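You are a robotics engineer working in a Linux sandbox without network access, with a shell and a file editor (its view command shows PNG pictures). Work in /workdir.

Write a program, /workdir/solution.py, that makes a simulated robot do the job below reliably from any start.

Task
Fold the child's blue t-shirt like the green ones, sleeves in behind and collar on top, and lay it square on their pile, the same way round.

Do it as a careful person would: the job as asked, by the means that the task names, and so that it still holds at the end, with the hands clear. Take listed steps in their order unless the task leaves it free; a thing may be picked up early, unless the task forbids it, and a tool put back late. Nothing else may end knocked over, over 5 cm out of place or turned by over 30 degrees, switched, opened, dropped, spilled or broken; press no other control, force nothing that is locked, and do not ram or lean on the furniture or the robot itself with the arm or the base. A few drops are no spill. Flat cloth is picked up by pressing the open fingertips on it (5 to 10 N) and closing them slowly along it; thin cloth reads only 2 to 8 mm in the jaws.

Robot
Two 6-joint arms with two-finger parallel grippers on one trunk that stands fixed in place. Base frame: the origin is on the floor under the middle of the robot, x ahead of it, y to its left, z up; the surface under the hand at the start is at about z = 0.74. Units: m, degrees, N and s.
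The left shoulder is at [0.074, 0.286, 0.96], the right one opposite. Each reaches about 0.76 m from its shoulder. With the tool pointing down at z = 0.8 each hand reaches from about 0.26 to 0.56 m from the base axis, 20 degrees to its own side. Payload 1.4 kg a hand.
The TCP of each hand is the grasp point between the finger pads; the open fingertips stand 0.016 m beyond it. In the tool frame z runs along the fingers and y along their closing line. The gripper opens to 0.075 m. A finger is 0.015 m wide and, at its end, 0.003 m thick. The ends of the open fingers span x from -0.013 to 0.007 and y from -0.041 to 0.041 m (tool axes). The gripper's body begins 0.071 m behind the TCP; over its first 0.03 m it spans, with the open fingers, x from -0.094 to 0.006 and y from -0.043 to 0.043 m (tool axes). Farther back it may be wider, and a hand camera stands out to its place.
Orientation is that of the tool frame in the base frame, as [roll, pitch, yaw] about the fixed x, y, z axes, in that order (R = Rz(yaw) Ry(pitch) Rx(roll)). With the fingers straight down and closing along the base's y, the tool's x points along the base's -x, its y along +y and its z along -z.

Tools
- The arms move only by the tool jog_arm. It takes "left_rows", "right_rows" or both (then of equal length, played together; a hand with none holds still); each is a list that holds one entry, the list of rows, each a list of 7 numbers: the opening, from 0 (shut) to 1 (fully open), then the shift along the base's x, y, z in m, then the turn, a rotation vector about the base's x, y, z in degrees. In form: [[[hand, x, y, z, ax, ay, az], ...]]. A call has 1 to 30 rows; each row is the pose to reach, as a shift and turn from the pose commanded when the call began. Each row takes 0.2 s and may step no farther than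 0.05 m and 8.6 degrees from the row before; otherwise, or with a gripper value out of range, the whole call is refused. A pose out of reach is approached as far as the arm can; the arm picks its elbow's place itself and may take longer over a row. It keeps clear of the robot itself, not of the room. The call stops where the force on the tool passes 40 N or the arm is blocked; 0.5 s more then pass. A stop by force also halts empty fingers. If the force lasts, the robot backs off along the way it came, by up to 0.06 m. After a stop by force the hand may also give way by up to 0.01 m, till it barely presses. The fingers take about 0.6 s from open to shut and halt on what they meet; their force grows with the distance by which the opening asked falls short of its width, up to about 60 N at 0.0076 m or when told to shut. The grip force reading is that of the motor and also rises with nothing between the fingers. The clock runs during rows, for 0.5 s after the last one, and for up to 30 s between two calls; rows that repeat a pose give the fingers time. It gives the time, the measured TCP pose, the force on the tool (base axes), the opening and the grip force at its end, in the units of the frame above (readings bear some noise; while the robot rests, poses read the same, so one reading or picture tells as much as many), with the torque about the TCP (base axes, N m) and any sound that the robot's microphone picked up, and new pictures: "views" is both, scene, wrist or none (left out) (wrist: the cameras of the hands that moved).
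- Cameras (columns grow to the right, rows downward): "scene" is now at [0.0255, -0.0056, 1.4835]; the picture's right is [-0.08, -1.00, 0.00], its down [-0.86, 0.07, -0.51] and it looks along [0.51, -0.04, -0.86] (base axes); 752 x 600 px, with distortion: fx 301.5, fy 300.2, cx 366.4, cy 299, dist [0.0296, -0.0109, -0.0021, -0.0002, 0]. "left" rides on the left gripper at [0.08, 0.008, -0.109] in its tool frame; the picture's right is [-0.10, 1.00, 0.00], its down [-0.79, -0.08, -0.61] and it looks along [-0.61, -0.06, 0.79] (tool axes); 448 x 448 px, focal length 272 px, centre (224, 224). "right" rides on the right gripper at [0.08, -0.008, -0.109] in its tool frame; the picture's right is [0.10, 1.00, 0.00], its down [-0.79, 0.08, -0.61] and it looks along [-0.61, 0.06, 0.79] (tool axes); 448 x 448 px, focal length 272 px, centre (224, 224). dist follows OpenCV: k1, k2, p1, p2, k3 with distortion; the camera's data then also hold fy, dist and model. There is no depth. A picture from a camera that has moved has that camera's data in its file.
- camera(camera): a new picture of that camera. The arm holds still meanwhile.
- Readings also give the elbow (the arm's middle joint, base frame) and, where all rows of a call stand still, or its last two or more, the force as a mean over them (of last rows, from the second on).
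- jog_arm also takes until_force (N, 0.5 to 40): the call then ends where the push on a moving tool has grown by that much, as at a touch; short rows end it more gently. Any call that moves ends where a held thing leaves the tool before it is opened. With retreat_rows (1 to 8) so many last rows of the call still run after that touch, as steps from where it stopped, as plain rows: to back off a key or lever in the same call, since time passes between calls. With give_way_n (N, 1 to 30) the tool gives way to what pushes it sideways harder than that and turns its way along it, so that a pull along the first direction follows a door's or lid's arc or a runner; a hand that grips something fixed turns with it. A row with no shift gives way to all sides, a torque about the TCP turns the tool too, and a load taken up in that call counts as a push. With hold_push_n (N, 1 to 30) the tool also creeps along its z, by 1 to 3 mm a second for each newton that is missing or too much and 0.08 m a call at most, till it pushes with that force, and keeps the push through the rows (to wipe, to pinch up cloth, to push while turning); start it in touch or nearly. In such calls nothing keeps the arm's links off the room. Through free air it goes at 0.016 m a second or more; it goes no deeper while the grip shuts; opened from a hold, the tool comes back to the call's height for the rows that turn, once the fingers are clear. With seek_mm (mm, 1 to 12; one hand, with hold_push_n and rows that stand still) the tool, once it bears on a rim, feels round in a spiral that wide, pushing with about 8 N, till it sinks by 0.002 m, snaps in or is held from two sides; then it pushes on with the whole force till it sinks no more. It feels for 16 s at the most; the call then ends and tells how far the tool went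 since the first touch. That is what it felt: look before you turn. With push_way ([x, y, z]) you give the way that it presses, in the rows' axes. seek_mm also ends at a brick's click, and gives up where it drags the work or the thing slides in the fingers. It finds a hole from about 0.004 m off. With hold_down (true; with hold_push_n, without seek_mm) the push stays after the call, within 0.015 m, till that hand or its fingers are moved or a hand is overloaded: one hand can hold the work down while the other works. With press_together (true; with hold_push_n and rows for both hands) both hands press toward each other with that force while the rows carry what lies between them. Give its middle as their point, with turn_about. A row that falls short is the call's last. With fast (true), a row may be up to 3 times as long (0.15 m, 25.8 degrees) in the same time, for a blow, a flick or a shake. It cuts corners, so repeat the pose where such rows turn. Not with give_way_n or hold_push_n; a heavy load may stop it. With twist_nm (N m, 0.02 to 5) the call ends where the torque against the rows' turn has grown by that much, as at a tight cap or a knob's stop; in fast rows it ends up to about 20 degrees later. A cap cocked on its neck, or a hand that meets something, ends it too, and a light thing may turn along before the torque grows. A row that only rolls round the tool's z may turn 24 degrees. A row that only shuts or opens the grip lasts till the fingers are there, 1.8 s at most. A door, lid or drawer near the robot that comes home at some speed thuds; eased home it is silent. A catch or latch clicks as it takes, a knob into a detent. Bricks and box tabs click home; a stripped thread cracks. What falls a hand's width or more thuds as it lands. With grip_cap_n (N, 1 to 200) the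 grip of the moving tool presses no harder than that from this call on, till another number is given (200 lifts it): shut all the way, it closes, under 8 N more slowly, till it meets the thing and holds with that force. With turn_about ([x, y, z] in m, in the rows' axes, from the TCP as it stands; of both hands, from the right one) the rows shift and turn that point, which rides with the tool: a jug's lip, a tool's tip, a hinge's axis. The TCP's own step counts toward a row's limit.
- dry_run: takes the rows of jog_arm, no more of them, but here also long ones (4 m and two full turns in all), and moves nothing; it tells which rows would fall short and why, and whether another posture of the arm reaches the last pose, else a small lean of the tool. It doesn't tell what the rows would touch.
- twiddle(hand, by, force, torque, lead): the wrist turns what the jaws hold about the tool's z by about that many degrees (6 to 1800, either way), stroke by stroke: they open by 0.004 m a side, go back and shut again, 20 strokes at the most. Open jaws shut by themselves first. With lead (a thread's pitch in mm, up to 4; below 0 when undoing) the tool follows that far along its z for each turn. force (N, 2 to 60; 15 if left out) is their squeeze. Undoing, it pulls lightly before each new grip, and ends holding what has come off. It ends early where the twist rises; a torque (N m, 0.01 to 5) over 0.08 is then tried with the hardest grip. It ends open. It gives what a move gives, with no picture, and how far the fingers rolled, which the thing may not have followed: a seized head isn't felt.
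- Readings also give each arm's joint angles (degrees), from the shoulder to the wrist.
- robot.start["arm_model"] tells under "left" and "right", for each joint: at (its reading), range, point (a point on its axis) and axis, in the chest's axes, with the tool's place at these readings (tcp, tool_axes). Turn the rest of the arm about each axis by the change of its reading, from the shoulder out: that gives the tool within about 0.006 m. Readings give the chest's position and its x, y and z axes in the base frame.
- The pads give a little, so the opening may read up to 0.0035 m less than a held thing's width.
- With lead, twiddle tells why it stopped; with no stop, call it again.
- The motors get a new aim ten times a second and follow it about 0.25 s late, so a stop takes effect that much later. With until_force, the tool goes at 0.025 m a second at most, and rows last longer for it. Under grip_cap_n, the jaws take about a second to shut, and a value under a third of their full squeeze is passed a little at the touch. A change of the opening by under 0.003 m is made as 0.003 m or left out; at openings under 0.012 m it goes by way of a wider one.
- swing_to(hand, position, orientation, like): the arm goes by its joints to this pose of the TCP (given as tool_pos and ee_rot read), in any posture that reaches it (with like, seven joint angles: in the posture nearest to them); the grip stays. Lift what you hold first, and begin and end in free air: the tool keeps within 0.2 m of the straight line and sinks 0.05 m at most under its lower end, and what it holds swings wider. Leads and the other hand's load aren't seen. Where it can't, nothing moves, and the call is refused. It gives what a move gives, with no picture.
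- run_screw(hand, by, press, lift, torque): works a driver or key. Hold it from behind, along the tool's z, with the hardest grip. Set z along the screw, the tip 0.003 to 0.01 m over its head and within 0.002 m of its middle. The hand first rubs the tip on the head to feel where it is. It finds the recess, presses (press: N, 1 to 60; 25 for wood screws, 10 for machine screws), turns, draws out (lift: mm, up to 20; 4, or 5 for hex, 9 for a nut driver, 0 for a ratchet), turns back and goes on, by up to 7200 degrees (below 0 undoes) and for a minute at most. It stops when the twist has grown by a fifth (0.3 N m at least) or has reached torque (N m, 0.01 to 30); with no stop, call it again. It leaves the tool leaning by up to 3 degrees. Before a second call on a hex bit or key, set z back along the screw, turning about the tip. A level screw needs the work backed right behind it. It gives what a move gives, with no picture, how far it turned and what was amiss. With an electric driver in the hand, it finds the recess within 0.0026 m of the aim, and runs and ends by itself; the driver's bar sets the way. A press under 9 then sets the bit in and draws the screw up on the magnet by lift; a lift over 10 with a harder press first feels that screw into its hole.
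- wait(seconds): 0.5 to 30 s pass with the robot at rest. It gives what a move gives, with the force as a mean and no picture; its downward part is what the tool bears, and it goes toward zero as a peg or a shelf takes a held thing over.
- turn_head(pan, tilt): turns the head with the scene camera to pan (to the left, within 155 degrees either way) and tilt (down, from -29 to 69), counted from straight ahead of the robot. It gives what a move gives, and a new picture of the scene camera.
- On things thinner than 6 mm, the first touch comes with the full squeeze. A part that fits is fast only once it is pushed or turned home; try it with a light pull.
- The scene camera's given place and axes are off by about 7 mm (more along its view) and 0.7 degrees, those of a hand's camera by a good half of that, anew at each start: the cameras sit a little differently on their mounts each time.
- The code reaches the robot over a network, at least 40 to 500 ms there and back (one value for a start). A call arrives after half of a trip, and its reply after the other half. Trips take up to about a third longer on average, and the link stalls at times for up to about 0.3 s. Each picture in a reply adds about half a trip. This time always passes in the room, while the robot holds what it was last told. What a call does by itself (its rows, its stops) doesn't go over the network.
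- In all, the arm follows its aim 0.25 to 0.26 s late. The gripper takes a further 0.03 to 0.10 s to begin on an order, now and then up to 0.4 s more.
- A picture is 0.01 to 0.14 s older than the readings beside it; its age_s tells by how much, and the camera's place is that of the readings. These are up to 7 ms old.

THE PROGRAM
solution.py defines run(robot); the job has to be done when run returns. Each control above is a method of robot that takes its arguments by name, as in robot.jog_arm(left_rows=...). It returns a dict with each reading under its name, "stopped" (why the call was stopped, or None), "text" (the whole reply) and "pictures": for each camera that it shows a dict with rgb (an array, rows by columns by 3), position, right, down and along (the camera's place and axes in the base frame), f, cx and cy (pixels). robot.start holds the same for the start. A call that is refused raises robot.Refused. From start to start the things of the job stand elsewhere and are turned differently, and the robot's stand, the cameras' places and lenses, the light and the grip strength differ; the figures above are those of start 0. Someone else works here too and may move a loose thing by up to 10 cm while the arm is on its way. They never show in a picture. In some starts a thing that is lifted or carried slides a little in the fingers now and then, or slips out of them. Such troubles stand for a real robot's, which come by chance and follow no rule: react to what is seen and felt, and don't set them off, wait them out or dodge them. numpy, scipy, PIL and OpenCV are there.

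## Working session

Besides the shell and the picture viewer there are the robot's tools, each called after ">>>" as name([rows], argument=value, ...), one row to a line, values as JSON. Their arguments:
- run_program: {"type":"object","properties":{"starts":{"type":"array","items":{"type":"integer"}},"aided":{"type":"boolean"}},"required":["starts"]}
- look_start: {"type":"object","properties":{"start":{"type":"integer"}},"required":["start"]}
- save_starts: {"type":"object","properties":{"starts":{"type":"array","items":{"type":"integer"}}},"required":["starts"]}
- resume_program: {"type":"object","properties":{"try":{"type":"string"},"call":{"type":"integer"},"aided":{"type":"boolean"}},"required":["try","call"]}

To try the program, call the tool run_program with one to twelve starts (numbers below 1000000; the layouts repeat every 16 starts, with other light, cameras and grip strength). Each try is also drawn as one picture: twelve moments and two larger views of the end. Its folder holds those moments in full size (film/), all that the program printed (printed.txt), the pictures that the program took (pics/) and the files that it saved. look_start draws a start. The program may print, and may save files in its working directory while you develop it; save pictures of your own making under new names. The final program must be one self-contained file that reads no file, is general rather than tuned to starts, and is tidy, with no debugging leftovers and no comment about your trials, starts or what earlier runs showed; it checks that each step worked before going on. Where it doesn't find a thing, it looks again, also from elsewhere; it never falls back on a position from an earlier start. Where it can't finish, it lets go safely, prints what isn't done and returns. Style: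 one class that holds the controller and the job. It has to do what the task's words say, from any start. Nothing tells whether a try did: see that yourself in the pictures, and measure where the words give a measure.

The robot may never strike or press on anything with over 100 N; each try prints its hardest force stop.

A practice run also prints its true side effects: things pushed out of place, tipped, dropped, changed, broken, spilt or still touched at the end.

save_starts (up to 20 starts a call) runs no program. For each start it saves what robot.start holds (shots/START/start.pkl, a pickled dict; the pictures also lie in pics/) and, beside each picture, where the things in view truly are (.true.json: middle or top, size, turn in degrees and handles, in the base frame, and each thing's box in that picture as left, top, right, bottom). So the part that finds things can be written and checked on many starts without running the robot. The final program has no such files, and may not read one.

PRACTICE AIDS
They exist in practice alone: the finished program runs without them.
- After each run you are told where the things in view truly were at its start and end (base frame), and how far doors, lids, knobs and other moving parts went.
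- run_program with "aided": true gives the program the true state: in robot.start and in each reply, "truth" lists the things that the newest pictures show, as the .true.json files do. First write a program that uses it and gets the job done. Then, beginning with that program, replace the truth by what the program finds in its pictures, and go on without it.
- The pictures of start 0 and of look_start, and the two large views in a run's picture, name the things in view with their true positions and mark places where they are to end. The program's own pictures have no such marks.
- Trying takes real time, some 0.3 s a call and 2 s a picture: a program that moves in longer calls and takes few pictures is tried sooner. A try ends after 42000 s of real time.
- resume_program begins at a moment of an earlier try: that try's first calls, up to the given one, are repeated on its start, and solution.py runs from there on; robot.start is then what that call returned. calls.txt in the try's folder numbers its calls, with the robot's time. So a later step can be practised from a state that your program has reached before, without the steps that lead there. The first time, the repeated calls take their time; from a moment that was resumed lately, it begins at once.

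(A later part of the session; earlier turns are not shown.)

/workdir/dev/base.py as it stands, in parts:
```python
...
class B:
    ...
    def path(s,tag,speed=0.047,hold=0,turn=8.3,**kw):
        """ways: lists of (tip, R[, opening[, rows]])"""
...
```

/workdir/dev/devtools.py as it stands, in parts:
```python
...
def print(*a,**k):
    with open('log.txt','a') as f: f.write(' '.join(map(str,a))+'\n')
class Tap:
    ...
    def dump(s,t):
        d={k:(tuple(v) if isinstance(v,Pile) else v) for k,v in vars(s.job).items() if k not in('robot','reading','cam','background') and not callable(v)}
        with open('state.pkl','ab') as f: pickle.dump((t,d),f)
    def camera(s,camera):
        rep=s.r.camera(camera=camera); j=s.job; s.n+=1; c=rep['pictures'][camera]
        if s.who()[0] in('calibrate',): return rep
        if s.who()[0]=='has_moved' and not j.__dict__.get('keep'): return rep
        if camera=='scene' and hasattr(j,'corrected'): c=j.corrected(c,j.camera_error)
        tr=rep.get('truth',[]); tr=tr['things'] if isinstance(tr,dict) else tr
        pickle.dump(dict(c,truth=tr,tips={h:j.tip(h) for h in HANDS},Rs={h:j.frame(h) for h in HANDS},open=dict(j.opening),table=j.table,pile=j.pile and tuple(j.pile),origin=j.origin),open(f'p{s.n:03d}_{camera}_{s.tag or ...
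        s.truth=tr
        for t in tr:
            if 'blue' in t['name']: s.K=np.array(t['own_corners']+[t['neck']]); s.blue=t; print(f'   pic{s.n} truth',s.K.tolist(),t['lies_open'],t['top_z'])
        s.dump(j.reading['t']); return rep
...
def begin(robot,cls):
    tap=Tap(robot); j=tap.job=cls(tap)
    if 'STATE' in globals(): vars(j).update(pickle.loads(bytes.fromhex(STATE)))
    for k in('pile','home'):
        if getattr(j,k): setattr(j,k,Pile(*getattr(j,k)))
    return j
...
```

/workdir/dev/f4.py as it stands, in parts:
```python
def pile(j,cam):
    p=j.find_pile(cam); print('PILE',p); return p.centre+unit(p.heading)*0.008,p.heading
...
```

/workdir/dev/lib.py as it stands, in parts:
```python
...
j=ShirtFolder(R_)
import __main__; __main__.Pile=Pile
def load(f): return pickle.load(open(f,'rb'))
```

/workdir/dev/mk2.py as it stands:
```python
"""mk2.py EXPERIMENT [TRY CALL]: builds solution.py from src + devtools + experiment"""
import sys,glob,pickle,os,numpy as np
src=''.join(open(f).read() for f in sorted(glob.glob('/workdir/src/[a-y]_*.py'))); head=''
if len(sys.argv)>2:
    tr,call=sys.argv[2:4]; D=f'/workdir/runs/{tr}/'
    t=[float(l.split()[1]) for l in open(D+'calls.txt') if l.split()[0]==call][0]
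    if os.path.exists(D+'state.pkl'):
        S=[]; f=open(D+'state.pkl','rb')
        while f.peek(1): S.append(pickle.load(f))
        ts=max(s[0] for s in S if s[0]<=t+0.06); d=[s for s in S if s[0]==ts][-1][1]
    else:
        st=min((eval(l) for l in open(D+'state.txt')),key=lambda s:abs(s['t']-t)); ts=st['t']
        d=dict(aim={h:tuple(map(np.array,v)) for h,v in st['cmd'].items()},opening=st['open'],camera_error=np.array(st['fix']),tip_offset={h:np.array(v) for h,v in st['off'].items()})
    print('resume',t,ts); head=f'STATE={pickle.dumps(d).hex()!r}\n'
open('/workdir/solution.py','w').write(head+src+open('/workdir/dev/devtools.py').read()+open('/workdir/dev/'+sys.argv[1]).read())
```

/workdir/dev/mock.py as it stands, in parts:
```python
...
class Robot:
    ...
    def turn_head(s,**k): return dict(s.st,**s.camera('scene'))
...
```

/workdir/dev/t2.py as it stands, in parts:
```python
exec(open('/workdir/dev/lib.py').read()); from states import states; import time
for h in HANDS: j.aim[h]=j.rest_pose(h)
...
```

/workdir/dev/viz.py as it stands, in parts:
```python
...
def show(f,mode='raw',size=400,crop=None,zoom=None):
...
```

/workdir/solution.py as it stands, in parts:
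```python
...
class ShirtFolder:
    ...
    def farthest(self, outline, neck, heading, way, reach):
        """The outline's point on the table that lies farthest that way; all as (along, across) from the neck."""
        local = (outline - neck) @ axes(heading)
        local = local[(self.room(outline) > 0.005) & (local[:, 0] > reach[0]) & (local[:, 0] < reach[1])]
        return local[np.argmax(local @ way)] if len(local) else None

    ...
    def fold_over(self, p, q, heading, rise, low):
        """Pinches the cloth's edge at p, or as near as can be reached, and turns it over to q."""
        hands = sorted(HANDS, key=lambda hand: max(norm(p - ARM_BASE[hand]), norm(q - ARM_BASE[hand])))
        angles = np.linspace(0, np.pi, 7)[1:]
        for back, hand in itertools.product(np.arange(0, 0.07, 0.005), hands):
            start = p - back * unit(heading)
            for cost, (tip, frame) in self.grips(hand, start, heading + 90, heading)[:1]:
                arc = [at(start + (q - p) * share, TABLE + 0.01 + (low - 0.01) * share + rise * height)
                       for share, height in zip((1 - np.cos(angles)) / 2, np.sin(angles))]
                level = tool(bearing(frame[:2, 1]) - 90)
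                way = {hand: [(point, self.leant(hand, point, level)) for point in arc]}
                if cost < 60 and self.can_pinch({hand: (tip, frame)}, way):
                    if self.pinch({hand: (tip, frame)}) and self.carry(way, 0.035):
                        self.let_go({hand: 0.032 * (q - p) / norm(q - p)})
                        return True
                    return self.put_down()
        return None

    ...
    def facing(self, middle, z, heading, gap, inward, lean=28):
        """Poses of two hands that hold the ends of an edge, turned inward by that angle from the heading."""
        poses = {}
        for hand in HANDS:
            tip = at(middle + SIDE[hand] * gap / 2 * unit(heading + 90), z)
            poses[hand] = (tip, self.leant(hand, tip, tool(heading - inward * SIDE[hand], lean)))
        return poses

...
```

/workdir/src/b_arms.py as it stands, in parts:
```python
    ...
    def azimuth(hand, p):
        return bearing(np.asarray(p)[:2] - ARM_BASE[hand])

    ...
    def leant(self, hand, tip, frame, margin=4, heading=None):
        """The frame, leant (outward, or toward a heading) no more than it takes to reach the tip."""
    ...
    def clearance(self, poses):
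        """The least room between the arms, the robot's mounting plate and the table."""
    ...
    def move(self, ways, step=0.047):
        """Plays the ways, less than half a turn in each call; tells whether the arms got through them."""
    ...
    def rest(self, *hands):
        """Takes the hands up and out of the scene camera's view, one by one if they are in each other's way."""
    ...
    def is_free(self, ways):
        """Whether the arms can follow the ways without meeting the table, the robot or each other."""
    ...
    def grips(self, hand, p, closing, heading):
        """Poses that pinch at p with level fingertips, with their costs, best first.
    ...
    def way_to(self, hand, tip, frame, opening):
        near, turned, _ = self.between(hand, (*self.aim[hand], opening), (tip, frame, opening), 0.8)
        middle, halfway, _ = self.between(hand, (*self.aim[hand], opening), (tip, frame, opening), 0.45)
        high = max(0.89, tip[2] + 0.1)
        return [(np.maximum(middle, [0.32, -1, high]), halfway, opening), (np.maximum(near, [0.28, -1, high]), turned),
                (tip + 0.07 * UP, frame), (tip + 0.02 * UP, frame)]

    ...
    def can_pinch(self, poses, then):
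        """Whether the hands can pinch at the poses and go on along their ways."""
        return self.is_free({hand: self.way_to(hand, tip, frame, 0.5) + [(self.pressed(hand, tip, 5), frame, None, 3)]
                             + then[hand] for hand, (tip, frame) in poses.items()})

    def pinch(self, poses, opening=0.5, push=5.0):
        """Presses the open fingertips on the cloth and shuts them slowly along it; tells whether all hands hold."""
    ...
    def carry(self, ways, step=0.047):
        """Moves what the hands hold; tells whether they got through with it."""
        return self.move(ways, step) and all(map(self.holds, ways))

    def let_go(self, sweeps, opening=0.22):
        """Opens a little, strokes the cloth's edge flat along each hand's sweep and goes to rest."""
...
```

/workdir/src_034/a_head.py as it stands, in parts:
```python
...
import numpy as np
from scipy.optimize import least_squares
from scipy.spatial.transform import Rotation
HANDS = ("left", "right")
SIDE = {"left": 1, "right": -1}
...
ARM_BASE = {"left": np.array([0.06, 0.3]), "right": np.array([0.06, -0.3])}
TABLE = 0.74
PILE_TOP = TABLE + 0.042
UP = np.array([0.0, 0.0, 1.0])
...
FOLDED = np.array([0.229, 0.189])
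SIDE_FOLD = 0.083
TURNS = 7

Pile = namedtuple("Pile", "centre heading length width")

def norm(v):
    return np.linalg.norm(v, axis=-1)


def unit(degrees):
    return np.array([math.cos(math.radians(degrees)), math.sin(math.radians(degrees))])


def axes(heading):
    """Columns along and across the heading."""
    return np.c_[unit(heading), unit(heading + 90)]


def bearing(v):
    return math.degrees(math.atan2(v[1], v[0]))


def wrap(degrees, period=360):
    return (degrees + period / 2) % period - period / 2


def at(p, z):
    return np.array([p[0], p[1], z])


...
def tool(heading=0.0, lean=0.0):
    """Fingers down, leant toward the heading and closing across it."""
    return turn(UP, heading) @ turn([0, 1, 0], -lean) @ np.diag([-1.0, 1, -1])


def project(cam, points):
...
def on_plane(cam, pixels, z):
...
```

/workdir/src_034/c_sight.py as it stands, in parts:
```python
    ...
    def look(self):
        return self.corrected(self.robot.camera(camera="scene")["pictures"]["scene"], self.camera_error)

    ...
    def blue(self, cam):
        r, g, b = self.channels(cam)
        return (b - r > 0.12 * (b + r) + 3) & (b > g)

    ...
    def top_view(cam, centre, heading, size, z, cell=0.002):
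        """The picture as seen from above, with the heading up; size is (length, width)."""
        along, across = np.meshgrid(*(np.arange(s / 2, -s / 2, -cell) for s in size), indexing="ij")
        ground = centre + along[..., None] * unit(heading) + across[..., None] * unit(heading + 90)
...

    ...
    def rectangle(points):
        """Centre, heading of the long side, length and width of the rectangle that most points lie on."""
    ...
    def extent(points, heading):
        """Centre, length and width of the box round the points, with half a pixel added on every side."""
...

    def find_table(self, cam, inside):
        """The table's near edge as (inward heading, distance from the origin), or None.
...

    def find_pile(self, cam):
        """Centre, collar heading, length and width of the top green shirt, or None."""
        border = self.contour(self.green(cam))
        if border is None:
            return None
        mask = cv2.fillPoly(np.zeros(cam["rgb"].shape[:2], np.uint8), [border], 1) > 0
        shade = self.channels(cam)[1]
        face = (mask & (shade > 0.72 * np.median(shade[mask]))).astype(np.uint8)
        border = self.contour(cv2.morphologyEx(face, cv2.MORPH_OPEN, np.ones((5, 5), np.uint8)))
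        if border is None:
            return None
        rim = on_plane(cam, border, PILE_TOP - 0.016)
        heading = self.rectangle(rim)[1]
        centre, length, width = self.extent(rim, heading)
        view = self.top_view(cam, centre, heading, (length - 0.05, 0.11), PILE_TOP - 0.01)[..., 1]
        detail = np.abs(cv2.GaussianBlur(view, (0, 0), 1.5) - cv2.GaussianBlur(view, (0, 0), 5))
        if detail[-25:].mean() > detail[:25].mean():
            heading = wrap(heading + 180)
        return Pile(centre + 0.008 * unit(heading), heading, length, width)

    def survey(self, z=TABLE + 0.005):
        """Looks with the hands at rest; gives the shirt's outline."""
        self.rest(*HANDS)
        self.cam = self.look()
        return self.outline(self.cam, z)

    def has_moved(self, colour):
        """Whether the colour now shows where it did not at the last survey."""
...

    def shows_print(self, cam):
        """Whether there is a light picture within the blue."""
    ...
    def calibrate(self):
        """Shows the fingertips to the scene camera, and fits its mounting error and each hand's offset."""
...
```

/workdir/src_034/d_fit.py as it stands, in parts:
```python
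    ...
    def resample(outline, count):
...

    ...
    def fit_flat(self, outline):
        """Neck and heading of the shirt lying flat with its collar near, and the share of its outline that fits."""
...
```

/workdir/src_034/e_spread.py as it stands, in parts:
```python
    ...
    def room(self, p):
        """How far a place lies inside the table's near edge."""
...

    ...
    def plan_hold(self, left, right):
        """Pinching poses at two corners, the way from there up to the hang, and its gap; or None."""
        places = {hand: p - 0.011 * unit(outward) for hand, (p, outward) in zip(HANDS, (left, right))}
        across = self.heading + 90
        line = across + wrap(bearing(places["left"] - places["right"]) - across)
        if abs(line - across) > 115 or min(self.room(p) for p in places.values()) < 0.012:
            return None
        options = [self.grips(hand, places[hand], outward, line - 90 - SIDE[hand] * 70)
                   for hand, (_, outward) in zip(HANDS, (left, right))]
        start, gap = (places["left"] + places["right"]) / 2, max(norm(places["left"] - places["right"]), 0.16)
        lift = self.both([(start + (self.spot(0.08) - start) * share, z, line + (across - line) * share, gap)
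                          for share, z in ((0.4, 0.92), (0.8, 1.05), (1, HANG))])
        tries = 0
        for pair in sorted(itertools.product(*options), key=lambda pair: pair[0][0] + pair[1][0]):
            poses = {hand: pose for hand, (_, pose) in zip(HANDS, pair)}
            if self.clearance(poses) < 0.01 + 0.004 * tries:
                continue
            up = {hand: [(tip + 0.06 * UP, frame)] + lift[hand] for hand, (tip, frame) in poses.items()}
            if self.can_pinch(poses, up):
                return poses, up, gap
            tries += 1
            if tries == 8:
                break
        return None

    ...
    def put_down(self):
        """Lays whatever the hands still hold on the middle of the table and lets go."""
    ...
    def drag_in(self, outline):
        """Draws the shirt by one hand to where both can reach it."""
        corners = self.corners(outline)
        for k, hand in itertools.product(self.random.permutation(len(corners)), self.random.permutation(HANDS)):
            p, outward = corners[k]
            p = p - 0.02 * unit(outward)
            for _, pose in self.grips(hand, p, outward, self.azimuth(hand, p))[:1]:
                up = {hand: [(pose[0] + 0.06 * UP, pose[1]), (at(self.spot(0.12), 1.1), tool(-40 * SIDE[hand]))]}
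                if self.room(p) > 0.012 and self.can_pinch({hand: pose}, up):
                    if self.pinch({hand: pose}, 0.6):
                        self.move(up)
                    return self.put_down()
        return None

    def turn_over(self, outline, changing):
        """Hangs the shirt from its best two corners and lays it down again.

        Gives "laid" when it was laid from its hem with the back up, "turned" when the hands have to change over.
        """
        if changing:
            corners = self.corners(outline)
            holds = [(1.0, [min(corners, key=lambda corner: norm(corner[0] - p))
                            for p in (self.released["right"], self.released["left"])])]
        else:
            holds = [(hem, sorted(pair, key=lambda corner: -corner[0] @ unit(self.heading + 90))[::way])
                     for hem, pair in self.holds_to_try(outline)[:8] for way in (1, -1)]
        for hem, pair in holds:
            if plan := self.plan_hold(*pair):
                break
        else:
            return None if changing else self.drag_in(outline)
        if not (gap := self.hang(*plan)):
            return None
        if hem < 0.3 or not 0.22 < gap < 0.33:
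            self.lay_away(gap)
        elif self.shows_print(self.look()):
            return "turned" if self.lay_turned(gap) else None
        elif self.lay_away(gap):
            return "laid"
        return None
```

View /workdir/tmp/r.png

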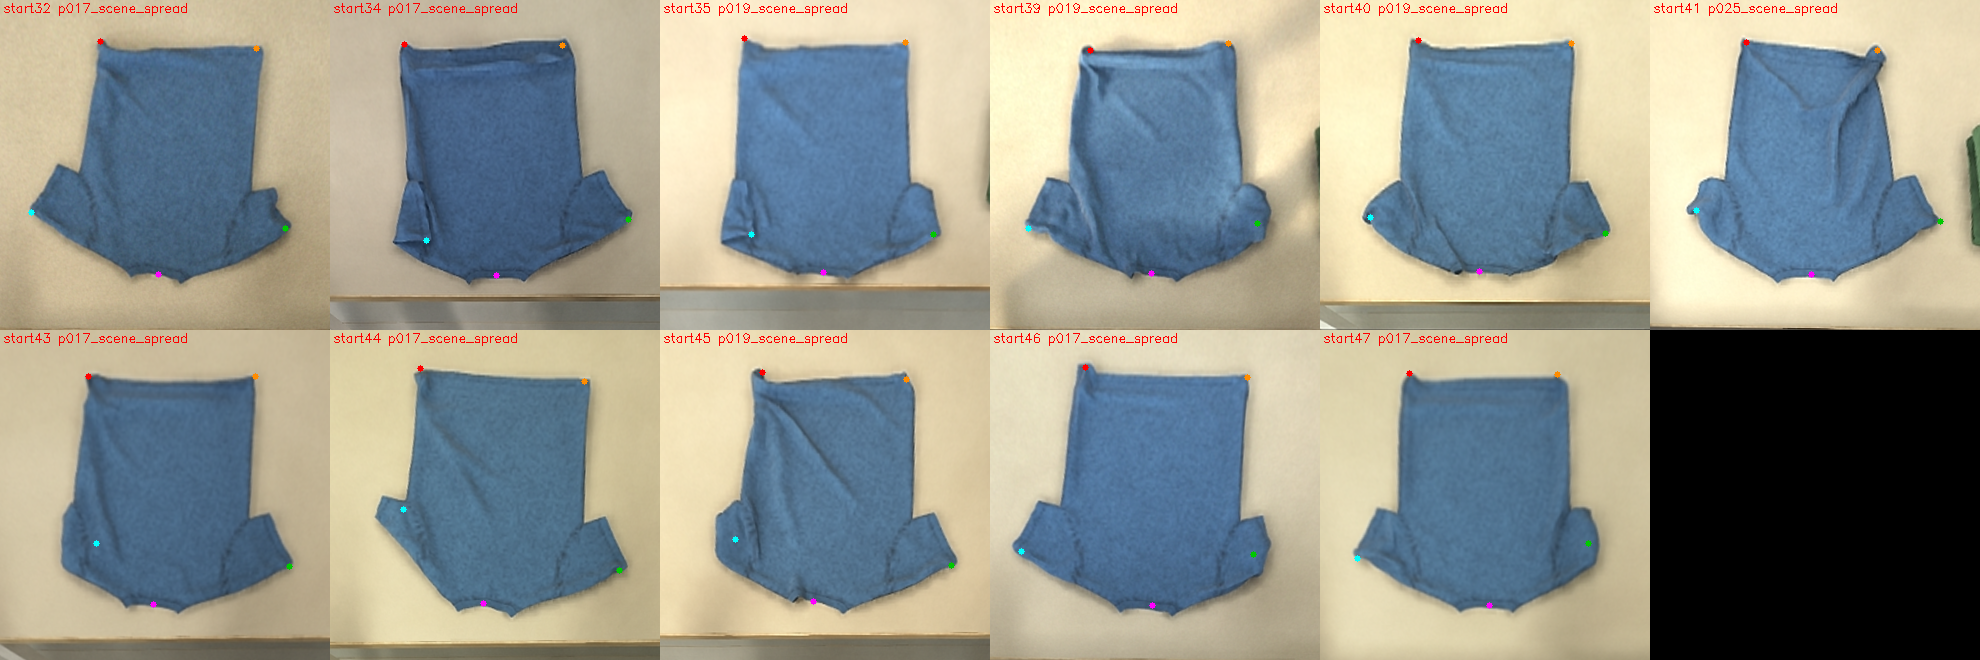

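```bash
cd /workdir; python - <<'E'
p='src/a_head.py'; s=open(p).read()
s=s.replace('''SIDE_FOLD = 0.083
TURNS = 7
''','''SLEEVE_FOLD = 0.097
HEM_FOLD = 0.089
TURNS = 8
ATTEMPTS = 3
''').replace('Pile = namedtuple("Pile", "centre heading length width")','# The middle of a folded shirt and the bearing of its collar.\nPlace = namedtuple("Place", "centre heading")')
s=s.replace('from scipy.optimize import least_squares','from scipy.ndimage import map_coordinates\nfrom scipy.optimize import least_squares')
open(p,'w').write(s)

p='src/c_sight.py'; s=open(p).read()
a=s.index('    def find_pile('); b=s.index('    def survey(')
s=s[:a]+'''    def find_pile(self, cam, expected=None):
        """The place of the green shirts, or None: a box that covers all the green and none of the bare table."""
        green = self.green(cam)
        patches, _ = cv2.findContours(green.astype(np.uint8), cv2.RETR_EXTERNAL, cv2.CHAIN_APPROX_NONE)
        patches = [patch[:, 0] for patch in patches if len(patch) > (20 if expected else 150)]
        if not patches:
            return None
        seen = np.concatenate(patches)
        seen = seen[np.linspace(0, len(seen) - 1, 120).astype(int)]
        cloth = cv2.morphologyEx((green | self.blue(cam)).astype(np.uint8), cv2.MORPH_CLOSE, np.ones((5, 5), np.uint8))
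        bare = cv2.distanceTransform(1 - cloth, cv2.DIST_L2, 5)
        ring = self.resample(np.array([[1, 1], [1, -1], [-1, -1], [-1, 1]]) * FOLDED / 2, 60)

        def misfit(x):
            rim = x[:2] + (ring - [0.006, 0]) @ axes(x[2]).T
            pixels = project(cam, [at(p, z) for z in (TABLE + 0.002, PILE_TOP - 0.004) for p in rim])
            hull = cv2.convexHull(pixels.astype(np.float32))
            return np.r_[[max(0, -cv2.pointPolygonTest(hull, pixel, True)) for pixel in seen.tolist()],
                         map_coordinates(bare, pixels.T[::-1], order=1, mode="nearest")]

        def slope(x):
            return np.transpose([(misfit(x + d) - misfit(x - d)) / (2 * d.sum()) for d in np.diag([0.001, 0.001, 0.3])])

        centre, _, heading = cv2.minAreaRect(on_plane(cam, seen, TABLE + 0.03).astype(np.float32))
        starts = ([[*expected.centre, expected.heading]] if expected else []) + [[*centre, heading + k] for k in (0, 90)]
        fits = [least_squares(misfit, start, slope, loss="soft_l1", f_scale=1.5, x_scale=[0.01, 0.01, 3])
                for start in starts]
        x = min(fits, key=lambda fit: fit.cost - (30 if expected and fit is fits[0] else 0)).x
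        if expected:
            wrong_way = abs(wrap(x[2] - expected.heading)) > 90
        else:
            view = self.top_view(cam, x[:2], x[2], (FOLDED[0] - 0.06, 0.11), PILE_TOP - 0.01)[..., 1]
            detail = np.abs(cv2.GaussianBlur(view, (0, 0), 1.5) - cv2.GaussianBlur(view, (0, 0), 5))
            wrong_way = detail[-25:].mean() > detail[:25].mean()
        return Place(x[:2] - 0.012 * wrong_way * unit(x[2]), wrap(x[2] + 180 * wrong_way + 1.5))

'''+s[b:]
open(p,'w').write(s)
E
cat > src/f_fold.py <<'E'

    # ---------------------------------------------------------------- folding

    def farthest(self, outline, neck, heading, way, reach):
        """The outline's point on the table that lies farthest that way; all as (along, across) from the neck."""
        local = (outline - neck) @ axes(heading)
        local = local[(self.room(outline) > 0.005) & (local[:, 0] > reach[0]) & (local[:, 0] < reach[1])]
        return local[np.argmax(local @ way)] if len(local) else np.zeros(2)

    def fold_over(self, p, q, heading):
        """Pinches the cloth's edge at p, or as near as can be reached, and turns it over to q."""
        hands = sorted(HANDS, key=lambda hand: max(norm(p - ARM_BASE[hand]), norm(q - ARM_BASE[hand])))
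        angles, rise = np.linspace(0, np.pi, 7)[1:], 0.27 * norm(q - p)
        for back, hand in itertools.product(np.arange(0, 0.07, 0.005), hands):
            start = p - back * unit(heading)
            for cost, (tip, frame) in self.grips(hand, start, heading + 90, heading)[:1]:
                arc = [at(start + (q - p) * share, TABLE + 0.01 + rise * (height + 0.11 * share))
                       for share, height in zip((1 - np.cos(angles)) / 2, np.sin(angles))]
                level = tool(bearing(frame[:2, 1]) - 90)
                way = {hand: [(point, self.leant(hand, point, level)) for point in arc]}
                if cost < 60 and self.can_pinch({hand: (tip, frame)}, way):
                    if self.pinch({hand: (tip, frame)}) and self.carry(way, 0.035):
                        self.let_go({hand: 0.032 * (q - p) / norm(q - p)})
                        return True
                    return self.put_down()
        return None

    def flap(self, outline, neck, heading, side, sleeve):
        """Where to pinch a sleeve or a hem corner, and where to lay it, as (along, across) from the neck."""
        if sleeve:
            p = self.farthest(outline, neck, heading, [-0.35, side], (0.03, 0.2)) + [0.005, -0.008 * side]
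            return p, np.array([p[0] - 0.015, 2 * SLEEVE_FOLD * side - p[1]])
        p = self.farthest(outline, neck, heading, [0.6, side], (0.33, 0.5)) - [0.014, 0.005 * side]
        return p, np.array([p[0], (2 * HEM_FOLD - 0.143) * side])

    FLAPS = [(1, False), (1, True), (-1, False), (-1, True)]

    def fold_sides(self, outline, neck, heading):
        """Folds each hem corner and sleeve over the back; gives the outline of the strip, or None."""
        for side, sleeve in self.FLAPS:
            for miss in range(3):
                p, q = self.flap(outline, neck, heading, side, sleeve)
                if side * p[1] < 0.105:
                    break
                p = p - [0, 0.006 * miss * side]
                done = self.fold_over(neck + axes(heading) @ p, neck + axes(heading) @ q, heading)
                before, outline = outline, self.survey()
                if outline is None or not done and norm(outline.mean(axis=0) - before.mean(axis=0)) > 0.025:
                    return None
                if done and side * self.flap(outline, neck, heading, side, sleeve)[0][1] < side * p[1] - 0.015:
                    break
            else:
                return None
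        _, length, width = self.extent(outline, self.rectangle(outline)[1])
        return outline if length > 0.38 and width < FOLDED[1] + 0.04 else None

    def facing(self, middle, z, heading, gap, inward, lean=28):
        """Poses of two hands that hold the ends of an edge, turned inward by that angle from the heading."""
        poses = {}
        for hand in HANDS:
            tip = at(middle + SIDE[hand] * gap / 2 * unit(heading + 90), z)
            poses[hand] = (tip, self.leant(hand, tip, tool(heading - inward * SIDE[hand], lean)))
        return poses

    @staticmethod
    def chain(stages):
        return {hand: [stage[hand] for stage in stages] for hand in HANDS}

    def corner_poses(self, places, heading, inward):
        """Pinching poses of two hands that face each other, leant till there is room between them."""
        for lean in range(28, 43, 2):
            poses = {}
            for hand, p in places.items():
                way = heading - inward * SIDE[hand]
                poses[hand] = (at(p, TABLE), self.leant(hand, at(p, TABLE), tool(way, lean), 4, way))
            if self.clearance(poses) > 0.002:
                break
        return poses

    def fold_collar(self, outline, deeper):
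        """Turns the collar half of the strip over onto the hem half; gives its heading, or None."""
        middle, heading, _, _ = self.rectangle(outline)
        heading = self.heading + wrap(heading - self.heading, 180)
        along, across = axes(heading).T
        neck = middle + along * ((outline - middle) @ along).min()
        places = {hand: outline[np.argmax(outline @ (SIDE[hand] * across - 0.7 * along))]
                  - 0.011 * SIDE[hand] * across + (0.007 + deeper) * along for hand in HANDS}
        start = (places["left"] + places["right"]) / 2
        gap, inset = norm(places["left"] - places["right"]) + 0.004, (start - neck) @ along
        rise = self.chain([self.facing(start + ahead * along, TABLE + z, heading, gap, inward, 32)
                           for ahead, z, inward in ((0.015, 0.04, 105), (0.05, 0.1, 95), (0.11, 0.15, 90))])
        if not (self.pinch(self.corner_poses(places, heading, 115), 0.55, 4) and self.carry(rise, 0.04)):
            return self.put_down()
        seen = self.outline(self.look())
        reach = (outline - neck) @ along
        drawn = 0 if seen is None else np.clip(np.percentile(reach, 96) - np.percentile((seen - neck) @ along, 96), 0, 0.06)
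        hem = self.extent(outline[reach > reach.max() - 0.08], heading)[0] + 0.04 * along
        end = hem + (0.012 - inset - drawn) * along
        fall = self.chain([self.facing(end - short * along, TABLE + z, heading, gap, inward) for short, z, inward
                           in ((0.18, 0.165, 90), (0.08, 0.12, 85), (0.015, 0.06, 80), (0, 0.035, 80))])
        if not self.carry(fall, 0.035):
            return self.put_down()
        self.let_go({hand: 0.022 * along + 0.008 * SIDE[hand] * across for hand in HANDS}, 0.3)
        return heading

    def measure(self, outline, heading):
        """The folded shirt's place near that heading, its length and width, and how well it fills their box."""
        heading += wrap(self.rectangle(outline)[1] - heading, 90)
        centre, length, width = self.extent(outline, heading)
        filled = cv2.contourArea(outline.astype(np.float32)) / ((length - 0.004) * (width - 0.004))
        return Place(centre, heading), np.array([length, width]), filled

    def is_neat(self, outline, heading):
        """Whether the shirt is a square packet of the green ones' size with its front up."""
        _, size, filled = self.measure(outline, heading)
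        return np.abs(size - FOLDED).max() < 0.024 and filled > 0.82 and self.shows_print(self.cam)

    def fold(self, outline, neck, heading):
        """Folds the flat shirt; gives the packet's heading, or None."""
        outline = self.fold_sides(outline, neck, heading)
        for miss in range(3):
            if outline is None or self.rectangle(outline)[2] < 0.38:
                break
            if (heading := self.fold_collar(outline, 0.005 * miss)) is not None:
                return heading
            outline = self.survey()
        return None
E
cat > src/g_pile.py <<'E'

    # ---------------------------------------------------------------- the pile

    def watch_pile(self):
        """Finds the pile in the last survey. Where someone else has moved it, its home moves along."""
        found = self.find_pile(self.cam, self.pile) or self.pile
        shift, twist = found.centre - self.pile.centre, wrap(found.heading - self.pile.heading)
        if norm(shift) > 0.03:
            self.home = Place(self.home.centre + shift, self.home.heading + twist)
        self.pile = found

    def covers_pile(self, points, margin=0.0):
        """Which points lie over the pile."""
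        return (np.abs((points - self.pile.centre) @ axes(self.pile.heading)) < FOLDED / 2 + margin).all(axis=-1)

    def slide_pile(self, goals):
        """Rests the open fingertips on the bare pile and slides it through the goals; gives where it should be."""
        last = goals[-1].centre - ([self.pile] + goals)[-2].centre
        stages = [self.pile, *goals, Place(goals[-1].centre + 0.01 * last / max(norm(last), 0.01), goals[-1].heading)]
        hand = min(HANDS, key=lambda hand: max(norm(stage.centre - ARM_BASE[hand]) for stage in stages))
        offset = np.mean([wrap(self.azimuth(hand, centre) - heading) for centre, heading in stages])
        way = [(tip, self.leant(hand, tip, tool(heading + offset), 4, heading + offset))
               for centre, heading in stages for tip in [at(centre, PILE_TOP - 0.012)]]
        top, frame = at(self.pile.centre, PILE_TOP), way[0][1]
        if not self.move({hand: self.way_to(hand, top, frame, 1.0)}) or self.has_moved(self.green):
            return None
        self.move({hand: [(top + 0.003 * UP, frame), (*way[0], None, 2)] + way[1:]}, 0.02)
        return goals[-1]

    def push_pile(self, goal):
        """Pushes the lowest shirt toward the goal with the open fingertips at one edge; gives where it should be."""
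        centre, heading = self.pile
        shift = goal.centre - centre
        twist = np.clip(0.8 * wrap(goal.heading - heading), -70 * norm(shift), 70 * norm(shift))
        face = round(wrap(bearing(shift) - heading - twist / 2) / 90)
        slip = np.clip(wrap(bearing(shift) - heading - twist / 2 - 90 * face), -25, 25)
        way = unit(heading + twist / 2 + 90 * face + slip)
        shift = way * (shift @ way)
        depth, span = FOLDED[face % 2] / 2, FOLDED[1 - face % 2] / 2
        aside = np.clip(-depth * math.tan(math.radians(slip)) - 0.012 * math.radians(twist) / norm(shift),
                        0.055 - span, span - 0.055)
        for part, (facing, lean, edge), hand in itertools.product(
                (1, 0.6, 0.3), ((180, -10, 0.006), (0, 42, 0.004)), HANDS):
            poses = []
            for share, back in ((0, 0.035), (0, 0), (part / 2, 0), (part, 0), (part, 0.03)):
                inward = heading + 90 * face + twist * share
                tip = at(centre + shift * share + axes(inward) @ [-depth - edge - back, aside], TABLE + 0.012)
                poses.append((tip, self.leant(hand, tip, tool(inward + facing, lean), 2, inward + facing)))
            over = self.way_to(hand, poses[0][0] + 0.05 * UP, poses[0][1], 1.0)
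            if all(abs(frame[2, 1]) < 0.2 for _, frame in poses) and self.is_free({hand: over + poses}):
                if not self.move({hand: over}) or self.has_moved(self.blue):
                    return None
                self.move({hand: poses + [(poses[-1][0] + 0.09 * UP, poses[-1][1])]}, 0.02)
                return Place(centre + shift * part, heading + twist * part)
        return None

    def bring_pile(self, goal, arrived, via=lambda: []):
        """Moves the pile toward goal() till it has arrived, looking after each move; tells whether it has."""
        for _ in range(6):
            if arrived():
                break
            u, v = project(self.cam, at(self.pile.centre, PILE_TOP)).astype(int)
            if self.green(self.cam)[max(v - 18, 0):v + 18, max(u - 18, 0):u + 18].mean() > 0.9:
                expected = self.slide_pile(via() + [goal()])
            else:
                expected = self.push_pile(goal())
            self.survey()
            if expected:
                self.pile = self.find_pile(self.cam, expected) or expected
            else:
                self.watch_pile()
        return arrived()

    def park_pile(self):
        """Takes the pile out of the room that the shirt needs."""
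        across = unit(self.heading + 90)

        def intrusion():
            half = np.abs(across @ axes(self.pile.heading)) @ FOLDED / 2
            return (self.pile.centre - self.origin) @ across + half + 0.26

        def goal():
            centre = self.pile.centre - (intrusion() + 0.03) * across
            return Place(centre + unit(self.table[0]) * max(0.13 - self.room(centre), 0), self.pile.heading)

        return self.bring_pile(goal, lambda: intrusion() < 0)

    def fetch_pile(self, packet, length):
        """Slides the pile to just in front of the folded shirt, the same way round."""
        along, across = axes(packet.heading).T
        goal = Place(packet.centre - along * (length / 2 + FOLDED[0] / 2 + 0.04), packet.heading)

        def arrived():
            ahead, aside = (self.pile.centre - goal.centre) @ axes(goal.heading)
            return -0.025 < ahead < 0.01 and abs(aside) < 0.03 and abs(wrap(self.pile.heading - goal.heading)) < 10

        def via():
            aside = (self.pile.centre - goal.centre) @ across
            return [Place(goal.centre + across * np.sign(aside) * 0.24, goal.heading)] if abs(aside) > 0.2 else []

        return self.room(goal.centre) > 0.03 and self.bring_pile(lambda: goal, arrived, via)

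    def return_pile(self):
        return self.bring_pile(lambda: self.home, lambda: norm(self.pile.centre - self.home.centre) < 0.022)

    def draw_on(self, outline, packet, deeper):
        """Takes the folded shirt by the corners of its fold and draws it over the pile; tells whether it held."""
        along, across = axes(packet.heading).T
        places = {hand: outline[np.argmax(outline @ (SIDE[hand] * across - along))]
                  - 0.018 * SIDE[hand] * across + (0.008 + deeper) * along for hand in HANDS}
        start, gap = (places["left"] + places["right"]) / 2, norm(places["left"] - places["right"]) + 0.002
        ahead, heading = unit(self.pile.heading), self.pile.heading
        end = self.pile.centre + axes(heading) @ ((start - packet.centre) @ axes(packet.heading) + [0.012, 0])
        way = self.chain([self.facing(middle, z, heading, gap, 90) for middle, z, heading in (
            (start, TABLE + 0.03, packet.heading), (start - 0.02 * along, PILE_TOP + 0.04, packet.heading),
            (end + 0.14 * ahead, PILE_TOP + 0.07, heading), (end + 0.06 * ahead, PILE_TOP + 0.06, heading),
            (end + 0.003 * ahead, PILE_TOP + 0.035, heading), (end, PILE_TOP + 0.012, heading))])
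        if not (self.pinch(self.corner_poses(places, packet.heading, 90), 0.7, 4) and self.carry(way, 0.027)):
            return self.put_down()
        self.let_go({hand: 0.02 * SIDE[hand] * across - 0.005 * ahead for hand in HANDS}, 0.45)
        return True

    def stack(self, heading):
        """Gets the folded shirt onto the pile; tells whether it was drawn on."""
        for miss in range(3):
            self.watch_pile()
            if (outline := self.outline(self.cam, TABLE + 0.012)) is None or self.covers_pile(outline, -0.02).any():
                return False
            packet, size, _ = self.measure(outline, heading)
            if size.max() > 0.28 or not self.fetch_pile(packet, size[0]):
                return False
            if (outline := self.outline(self.cam, TABLE + 0.012)) is None:
                return False
            seen = self.measure(outline, heading)[0]
            drawn = norm(seen.centre - packet.centre) < 0.015 and self.draw_on(outline, seen, 0.005 * miss)
            self.survey()
            if drawn:
                self.pile = self.find_pile(self.cam, self.pile) or self.pile
                return True
        return False

    def lies_square(self):
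        """Whether the shirt lies neatly on the pile, edge over edge."""
        if (outline := self.outline(self.cam, PILE_TOP + 0.012)) is None:
            return False
        local = (outline - self.pile.centre) @ axes(self.pile.heading)
        edges = np.r_[local.max(axis=0), -local.min(axis=0)] - np.tile(FOLDED / 2, 2)
        return np.abs(edges).max() < 0.025 and self.is_neat(outline, self.pile.heading)
E
cat > src/h_job.py <<'E'

    # ---------------------------------------------------------------- the job

    def prepare(self):
        """Finds the shirt, the pile and the table; tells whether all are there."""
        self.rest(*HANDS)
        for pan, tilt in VIEWS:
            self.reading = self.robot.turn_head(pan=pan, tilt=tilt)
            outline = self.survey()
            if outline is not None and self.find_pile(self.cam) and self.find_table(self.cam, outline.mean(axis=0)):
                break
        else:
            return False
        self.calibrate()
        if (outline := self.find_shirt()) is None:
            return False
        self.table = self.find_table(self.cam, outline.mean(axis=0))
        self.home = self.pile = self.find_pile(self.cam)
        if not (self.table and self.pile):
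            return False
        self.origin = np.array([max(0.29, self.table[1] + 0.02), 0.0])
        return True

    def find_shirt(self):
        """The shirt's outline; looks a second time if it doesn't show."""
        outline = self.survey()
        return self.survey() if outline is None else outline

    def spread(self):
        """Hangs and lays the shirt till it lies flat, back up and collar near; gives outline, neck and heading."""
        state = None
        for _ in range(TURNS):
            if self.find_shirt() is None:
                return None
            self.watch_pile()
            self.park_pile()
            if (outline := self.outline(self.cam)) is None:
                continue
            if state == "laid" and not self.shows_print(self.cam):
                neck, heading, fit = self.fit_flat(outline)
                if fit > 0.85 and norm(neck - self.origin) < 0.08:
                    return outline, neck, heading
            state = self.turn_over(outline, state == "turned")
        return None

    def work(self):
        """Does the job; gives what is left undone."""
        if not self.prepare():
            return ["the blue shirt, the green pile or their table was not found"]
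        undone = []
        for attempts_left in range(ATTEMPTS - 1, -1, -1):
            undone = ["the shirt is not folded, and not on the pile"]
            if not (flat := self.spread()) or (heading := self.fold(*flat)) is None:
                continue
            outline = self.survey(TABLE + 0.012)
            if outline is None or attempts_left and not self.is_neat(outline, heading):
                continue
            undone = ["the shirt is not on the pile"]
            if self.stack(heading):
                undone = [] if self.lies_square() else ["the shirt does not lie neat and square on the pile"]
            if not undone:
                break
        self.survey()
        self.watch_pile()
        return undone + ([] if self.return_pile() else ["the pile is not back in its place"])
E
sed -i 's/^TURNS = 8/VIEWS = [(0, 58), (-25, 62), (25, 62), (0, 45)]\nTURNS = 8/' src/a_head.py
python - <<'E'
p='/workdir/src/e_spread.py'; s=open(p).read()
s=s.replace('''            for _, pose in self.grips(hand, p, outward, self.azimuth(hand, p))[:1]:
                up =''','''            for _, (tip, frame) in self.grips(hand, p, outward, self.azimuth(hand, p))[:1]:
                pose = (at(p, PILE_TOP) if self.covers_pile(p) else tip, frame)
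                up =''')
s=s.replace('''        if changing:
            corners = self.corners(outline)''','''        if self.covers_pile(outline, -0.02).any():
            return self.drag_in(outline)
        if changing:
            corners = self.corners(outline)''')
s=s.replace('''        if abs(line - across) > 115 or min(self.room(p) for p in places.values()) < 0.012:''','''        if abs(line - across) > 115 or any(self.room(p) < 0.012 or self.covers_pile(p, 0.03) for p in places.values()):''')
s=s.rstrip('\n')+'\n'
open(p,'w').write(s)
for p in('/workdir/dev/devtools.py','/workdir/dev/lib.py'):
    s=open(p).read()
    s=s.replace('isinstance(v,Pile)','isinstance(v,Place)').replace('Pile(*getattr(j,k))','Place(*getattr(j,k)[:2])').replace('__main__.Pile=Pile','__main__.Pile=namedtuple("Pile","centre heading length width"); __main__.Place=Place')
    s=s.replace("print(f'   pic{s.n} truth',s.K.tolist(),t['lies_open'],t['top_z'])","print(f'   pic{s.n} truth',s.K.tolist(),t['lies_open'],t['top_z'],[(u['centre'][:2],u['yaw']+90) for u in tr if 'green' in u['name']])")
    open(p,'w').write(s)
E
cat > dev/pf.py <<'E'
import sys,glob,time; sys.path.insert(0,'/workdir/dev'); from lib import *
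rng=np.random.default_rng(0); E=[]
for f in sorted(glob.glob('/workdir/runs/03[34]*/p*scene*.pkl')):
    if not re.search('p001|p008|p010_scene_prep|home|_on|packet',f): continue
    c=load(f); G=[t for t in c['truth'] if 'green' in t['name']]
    if len(G)==2:
        t=np.array([*G[0]['centre'][:2],G[0]['yaw']+90]); g=t+rng.normal(0,1,3)*[.02,.02,8]
        for ex in ([None] if 'home' not in f else [])+[Place(g[:2],g[2])]:
            p=j.find_pile(c,ex); e=np.r_[p.centre,p.heading]-t; E.append([*(e[:2]@axes(t[2]))*1000,e[2]])
            if np.abs(E[-1]).max()>13: print(f,ex is None,np.round(E[-1]))
print(len(E),np.median(E,0),np.std(E,0))
for f in sorted(glob.glob('/workdir/runs/034*/p*scene*.pkl')):
    if re.search('_on|home|packet',f):
        c=load(f); j.cam=c; z=PILE_TOP+0.012 if 'packet' not in f else TABLE+0.012; O=j.outline(c,z)
        b=[t for t in c['truth'] if 'blue' in t['name']][0]; K=np.array(b['corners'])[:,:2]
        s=''
        if '_on' in f: j.pile=j.find_pile(c,Place(*c['pile'][:2])); s=(j.pile.centre-c['pile'][0],round(j.pile.heading-c['pile'][1]),j.lies_square())
        m=j.measure(O,0); print(f[-28:],m[0].centre-b['centre'][:2],m[1],round(m[2],2),np.array(j.extent(K,m[0].heading)[1:])-0.004,s)
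E
python dev/pf.py
```

```text
/workdir/runs/033_start24/p001_scene_survey.pkl True [16.  8. -2.]
/workdir/runs/033_start24/p001_scene_survey.pkl False [16.  7. -3.]
/workdir/runs/033_start26/p001_scene_survey.pkl True [ 12. -15.  -2.]
/workdir/runs/033_start26/p001_scene_survey.pkl False [ 12. -15.  -2.]
/workdir/runs/034_start32/p001_scene_prepare.pkl True [-12. -14.  -1.]
/workdir/runs/034_start32/p001_scene_prepare.pkl False [-12. -14.   2.]
/workdir/runs/034_start44/p001_scene_prepare.pkl True [20. 13.  1.]
/workdir/runs/034_start44/p001_scene_prepare.pkl False [20. 13.  1.]
/workdir/runs/034_start46/p001_scene_prepare.pkl True [-12.  17.   0.]
/workdir/runs/034_start46/p001_scene_prepare.pkl False [-12.  17.   0.]
/workdir/runs/034_start46/p032_scene_home.pkl False [-12.  21. -12.]
111 [ 1.124  1.096 -0.628] [6.36  6.881 2.326]
tart32/p028_scene_packet.pkl [ 0.014 -0.004] [0.219 0.185] 0.87 [0.207 0.181] 
34_start32/p032_scene_on.pkl [ 0.011 -0.004] [0.21  0.193] 0.78 [0.203 0.192] (array([0.004, 0.005]), -1, np.False_)
_start32/p034_scene_home.pkl [0.005 0.009] [0.212 0.195] 0.89 [0.204 0.183] 
tart34/p031_scene_packet.pkl [-0.003  0.001] [0.424 0.174] 0.85 [0.422 0.143] 
tart35/p034_scene_packet.pkl [0.01  0.007] [0.209 0.23 ] 0.76 [0.196 0.241] 
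34_start35/p038_scene_on.pkl [0.004 0.004] [0.204 0.21 ] 0.86 [0.203 0.228] (array([ 0.003, -0.006]), -1, np.False_)
_start35/p040_scene_home.pkl [-0.     0.015] [0.209 0.22 ] 0.8 [0.204 0.229] 
tart39/p030_scene_packet.pkl [0.002 0.01 ] [0.21  0.197] 0.67 [0.206 0.192] 
34_start39/p034_scene_on.pkl [0.005 0.013] [0.21  0.198] 0.72 [0.21  0.188] (array([-0.004, -0.007]), 4, np.False_)
_start39/p036_scene_home.pkl [0.003 0.015] [0.205 0.197] 0.73 [0.207 0.194] 
tart40/p033_scene_packet.pkl [ 0.003 -0.006] [0.421 0.162] 0.85 [0.433 0.128] 
tart41/p036_scene_packet.pkl [0.015 0.007] [0.217 0.186] 0.83 [0.207 0.182] 
34_start41/p042_scene_on.pkl [0.01  0.013] [0.22  0.197] 0.78 [0.219 0.194] (array([0.007, 0.001]), 5, np.False_)
_start41/p044_scene_home.pkl [0.003 0.021] [0.217 0.201] 0.77 [0.217 0.194] 
tart43/p029_scene_packet.pkl [ 0.003 -0.002] [0.405 0.165] 0.84 [0.414 0.137] 
tart44/p027_scene_packet.pkl [ 0.001 -0.004] [0.455 0.181] 0.78 [0.429 0.171] 
tart45/p033_scene_packet.pkl [0.    0.002] [0.437 0.243] 0.66 [0.403 0.254] 
tart46/p026_scene_packet.pkl [0.009 0.004] [0.223 0.194] 0.87 [0.205 0.191] 
34_start46/p030_scene_on.pkl [ 0.006 -0.001] [0.215 0.202] 0.86 [0.194 0.197] (array([-0.021, -0.002]), 1, np.True_)
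_start46/p032_scene_home.pkl [-0.004  0.009] [0.213 0.217] 0.83 [0.188 0.199] 
tart47/p028_scene_packet.pkl [0.011 0.006] [0.22  0.181] 0.83 [0.197 0.183] 
34_start47/p032_scene_on.pkl [0.005 0.011] [0.211 0.188] 0.88 [0.208 0.185] (array([0.004, 0.   ]), 5, np.True_)
_start47/p034_scene_home.pkl [-0.001  0.018] [0.209 0.2  ] 0.9 [0.21  0.189] 
```

```bash
cd /workdir; python - <<'E'
p='src/f_fold.py'; s=open(p).read()
s=s.replace("heading += wrap(self.rectangle(outline)[1] - heading, 90)","heading += wrap(cv2.minAreaRect(outline.astype(np.float32))[2] - heading, 90)")
open(p,'w').write(s)
p='src/g_pile.py'; s=open(p).read()
s=s.replace('''                self.pile = self.find_pile(self.cam, self.pile) or self.pile
                return True''','''                found = self.find_pile(self.cam, self.pile)
                if found and norm(found.centre - self.pile.centre) > 0.015:
                    self.pile = found
                return True''')
open(p,'w').write(s)
E
cat > dev/u4.py <<'E'
import traceback
PILES=[(0.497,-0.509),(0.137,-0.625),(0.497,-0.482),(0.537,-0.32),(0.49,-0.297),(0.67,-0.06),(0.505,-0.413),(0.48,-0.357),(0.503,-0.494),(0.462,-0.37),(0.451,-0.463),(0.421,-0.469),(0.536,-0.441),(0.538,-0.224),(0.424,-0.464),(0.498,-0.471)]
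class J(ShirtFolder):
    v=(0.097,0.089,-0.015)
    def plan_hold(j,a,b):
        r=super().plan_hold(a,b); K=getattr(j.robot,'K',np.zeros((5,3))); print('   plan',a[0],b[0],bool(r),[int(np.argmin(norm(K[:,:2]-c[0]))) for c in (a,b)],[round(float(norm(K[:,:2]-c[0]).min()),3) for c in (a,b)]); return r
    def flap(j,O,neck,hd,side,sleeve):
        p,q=super().flap(O,neck,hd,side,sleeve)
        return p,(np.array([p[0]+j.v[2],2*j.v[0]*side-p[1]]) if sleeve else np.array([p[0],(2*j.v[1]-0.143)*side]))
def logged(name,args=False):
    f=getattr(ShirtFolder,name)
    def g(j,*a):
        r=f(j,*a); print(name.upper(),[x for x in a if not callable(x) and (not isinstance(x,np.ndarray) or x.size<4)] if args else '',r if not isinstance(r,np.ndarray) else r.shape); return r
    setattr(J,name,g)
for n in('turn_over','fit_flat','fold_sides','fold_collar','measure','is_neat','lies_square','stack','draw_on','fetch_pile','return_pile','find_pile'): logged(n)
for n in('fold_over','push_pile','slide_pile'): logged(n,True)
def run(robot):
    global ATTEMPTS
    ATTEMPTS=1; j=begin(robot,J)
    x=[t for t in (robot.start['truth']['things'] if isinstance(robot.start['truth'],dict) else robot.start['truth']) if 'blue' in t['name']]
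    k=int(np.random.default_rng(int(robot.start['pictures']['scene']['rgb'].sum())).integers(12))
    pr=j.prepare
    def prepare():
        r=pr(); lay=int(np.argmin(norm(np.array(PILES)-j.pile.centre))); 
        k={0:0,2:1,3:2,4:3,6:4,7:5,8:6,9:7,10:8,11:9,12:10,13:11,14:8,15:9}.get(lay,0)
        if k<8: j.v=((0.092,0.102)[k%2],(0.085,0.093)[k//2%2],(0,-0.03)[(k//4+k)%2])
        elif k>=10: j.FLAPS=[(1,True),(1,False),(-1,True),(-1,False)]
        print('VARIANT',lay,j.v,j.FLAPS[0],'table',j.table); return r
    j.prepare=prepare
    try: print('UNDONE',j.work(),j.pile,j.home)
    except Exception: print(traceback.format_exc())
E
python dev/mk2.py u4.py; R=/workdir/runs/034_start47; python dev/chk4.py 15 "$R/p001*" "$R/p008*" "$R/p009*" "$R/p011*" "$R/p014*" "$R/p017*" "$R/p019*" "$R/p021*" "$R/p023*" "$R/p025*" "$R/p025*" "$R/p028*" "$R/p030*" "$R/p032*" "$R/p034*" 2>&1 | tail -70; ls $R/*.pkl | xargs -n1 basename | tr '\n' ' '
```

```text
Traceback (most recent call last):
  File "/workdir/dev/chk4.py", line 18, in <module>
    try: m.run(r)
         ~~~~~^^^
  File "/workdir/solution.py", line 1254, in run
    x=[t for t in (robot.start['truth']['things'] if isinstance(robot.start['truth'],dict) else robot.start['truth']) if 'blue' in t['name']]
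                                                                ~~~~~~~~~~~^^^^^^^^^
KeyError: 'truth'

During handling of the above exception, another exception occurred:

Traceback (most recent call last):
  File "/workdir/dev/chk4.py", line 19, in <module>
    finally: print(''.join(l[:130].rstrip()+'\n' for l in open('log.txt') if 'truth' not in l and 'rest<' not in l),'ok',r.st['t'])
                                                          ~~~~^^^^^^^^^^^
FileNotFoundError: [Errno 2] No such file or directory: 'log.txt'
p001_scene_prepare.pkl p008_scene_prepare.pkl p009_scene_spread.pkl p011_scene_spread.pkl p013_scene_turn_over.pkl p014_scene_spread.pkl p016_scene_turn_over.pkl p017_scene_spread.pkl p019_scene_spread.pkl p021_scene_fold_sides.pkl p023_scene_fold_sides.pkl p025_scene_fold_sides.pkl p027_scene_fold_collar.pkl p028_scene_packet.pkl p030_scene_fetch_pile.pkl p032_scene_on.pkl p034_scene_home.pkl state.pkl 
```

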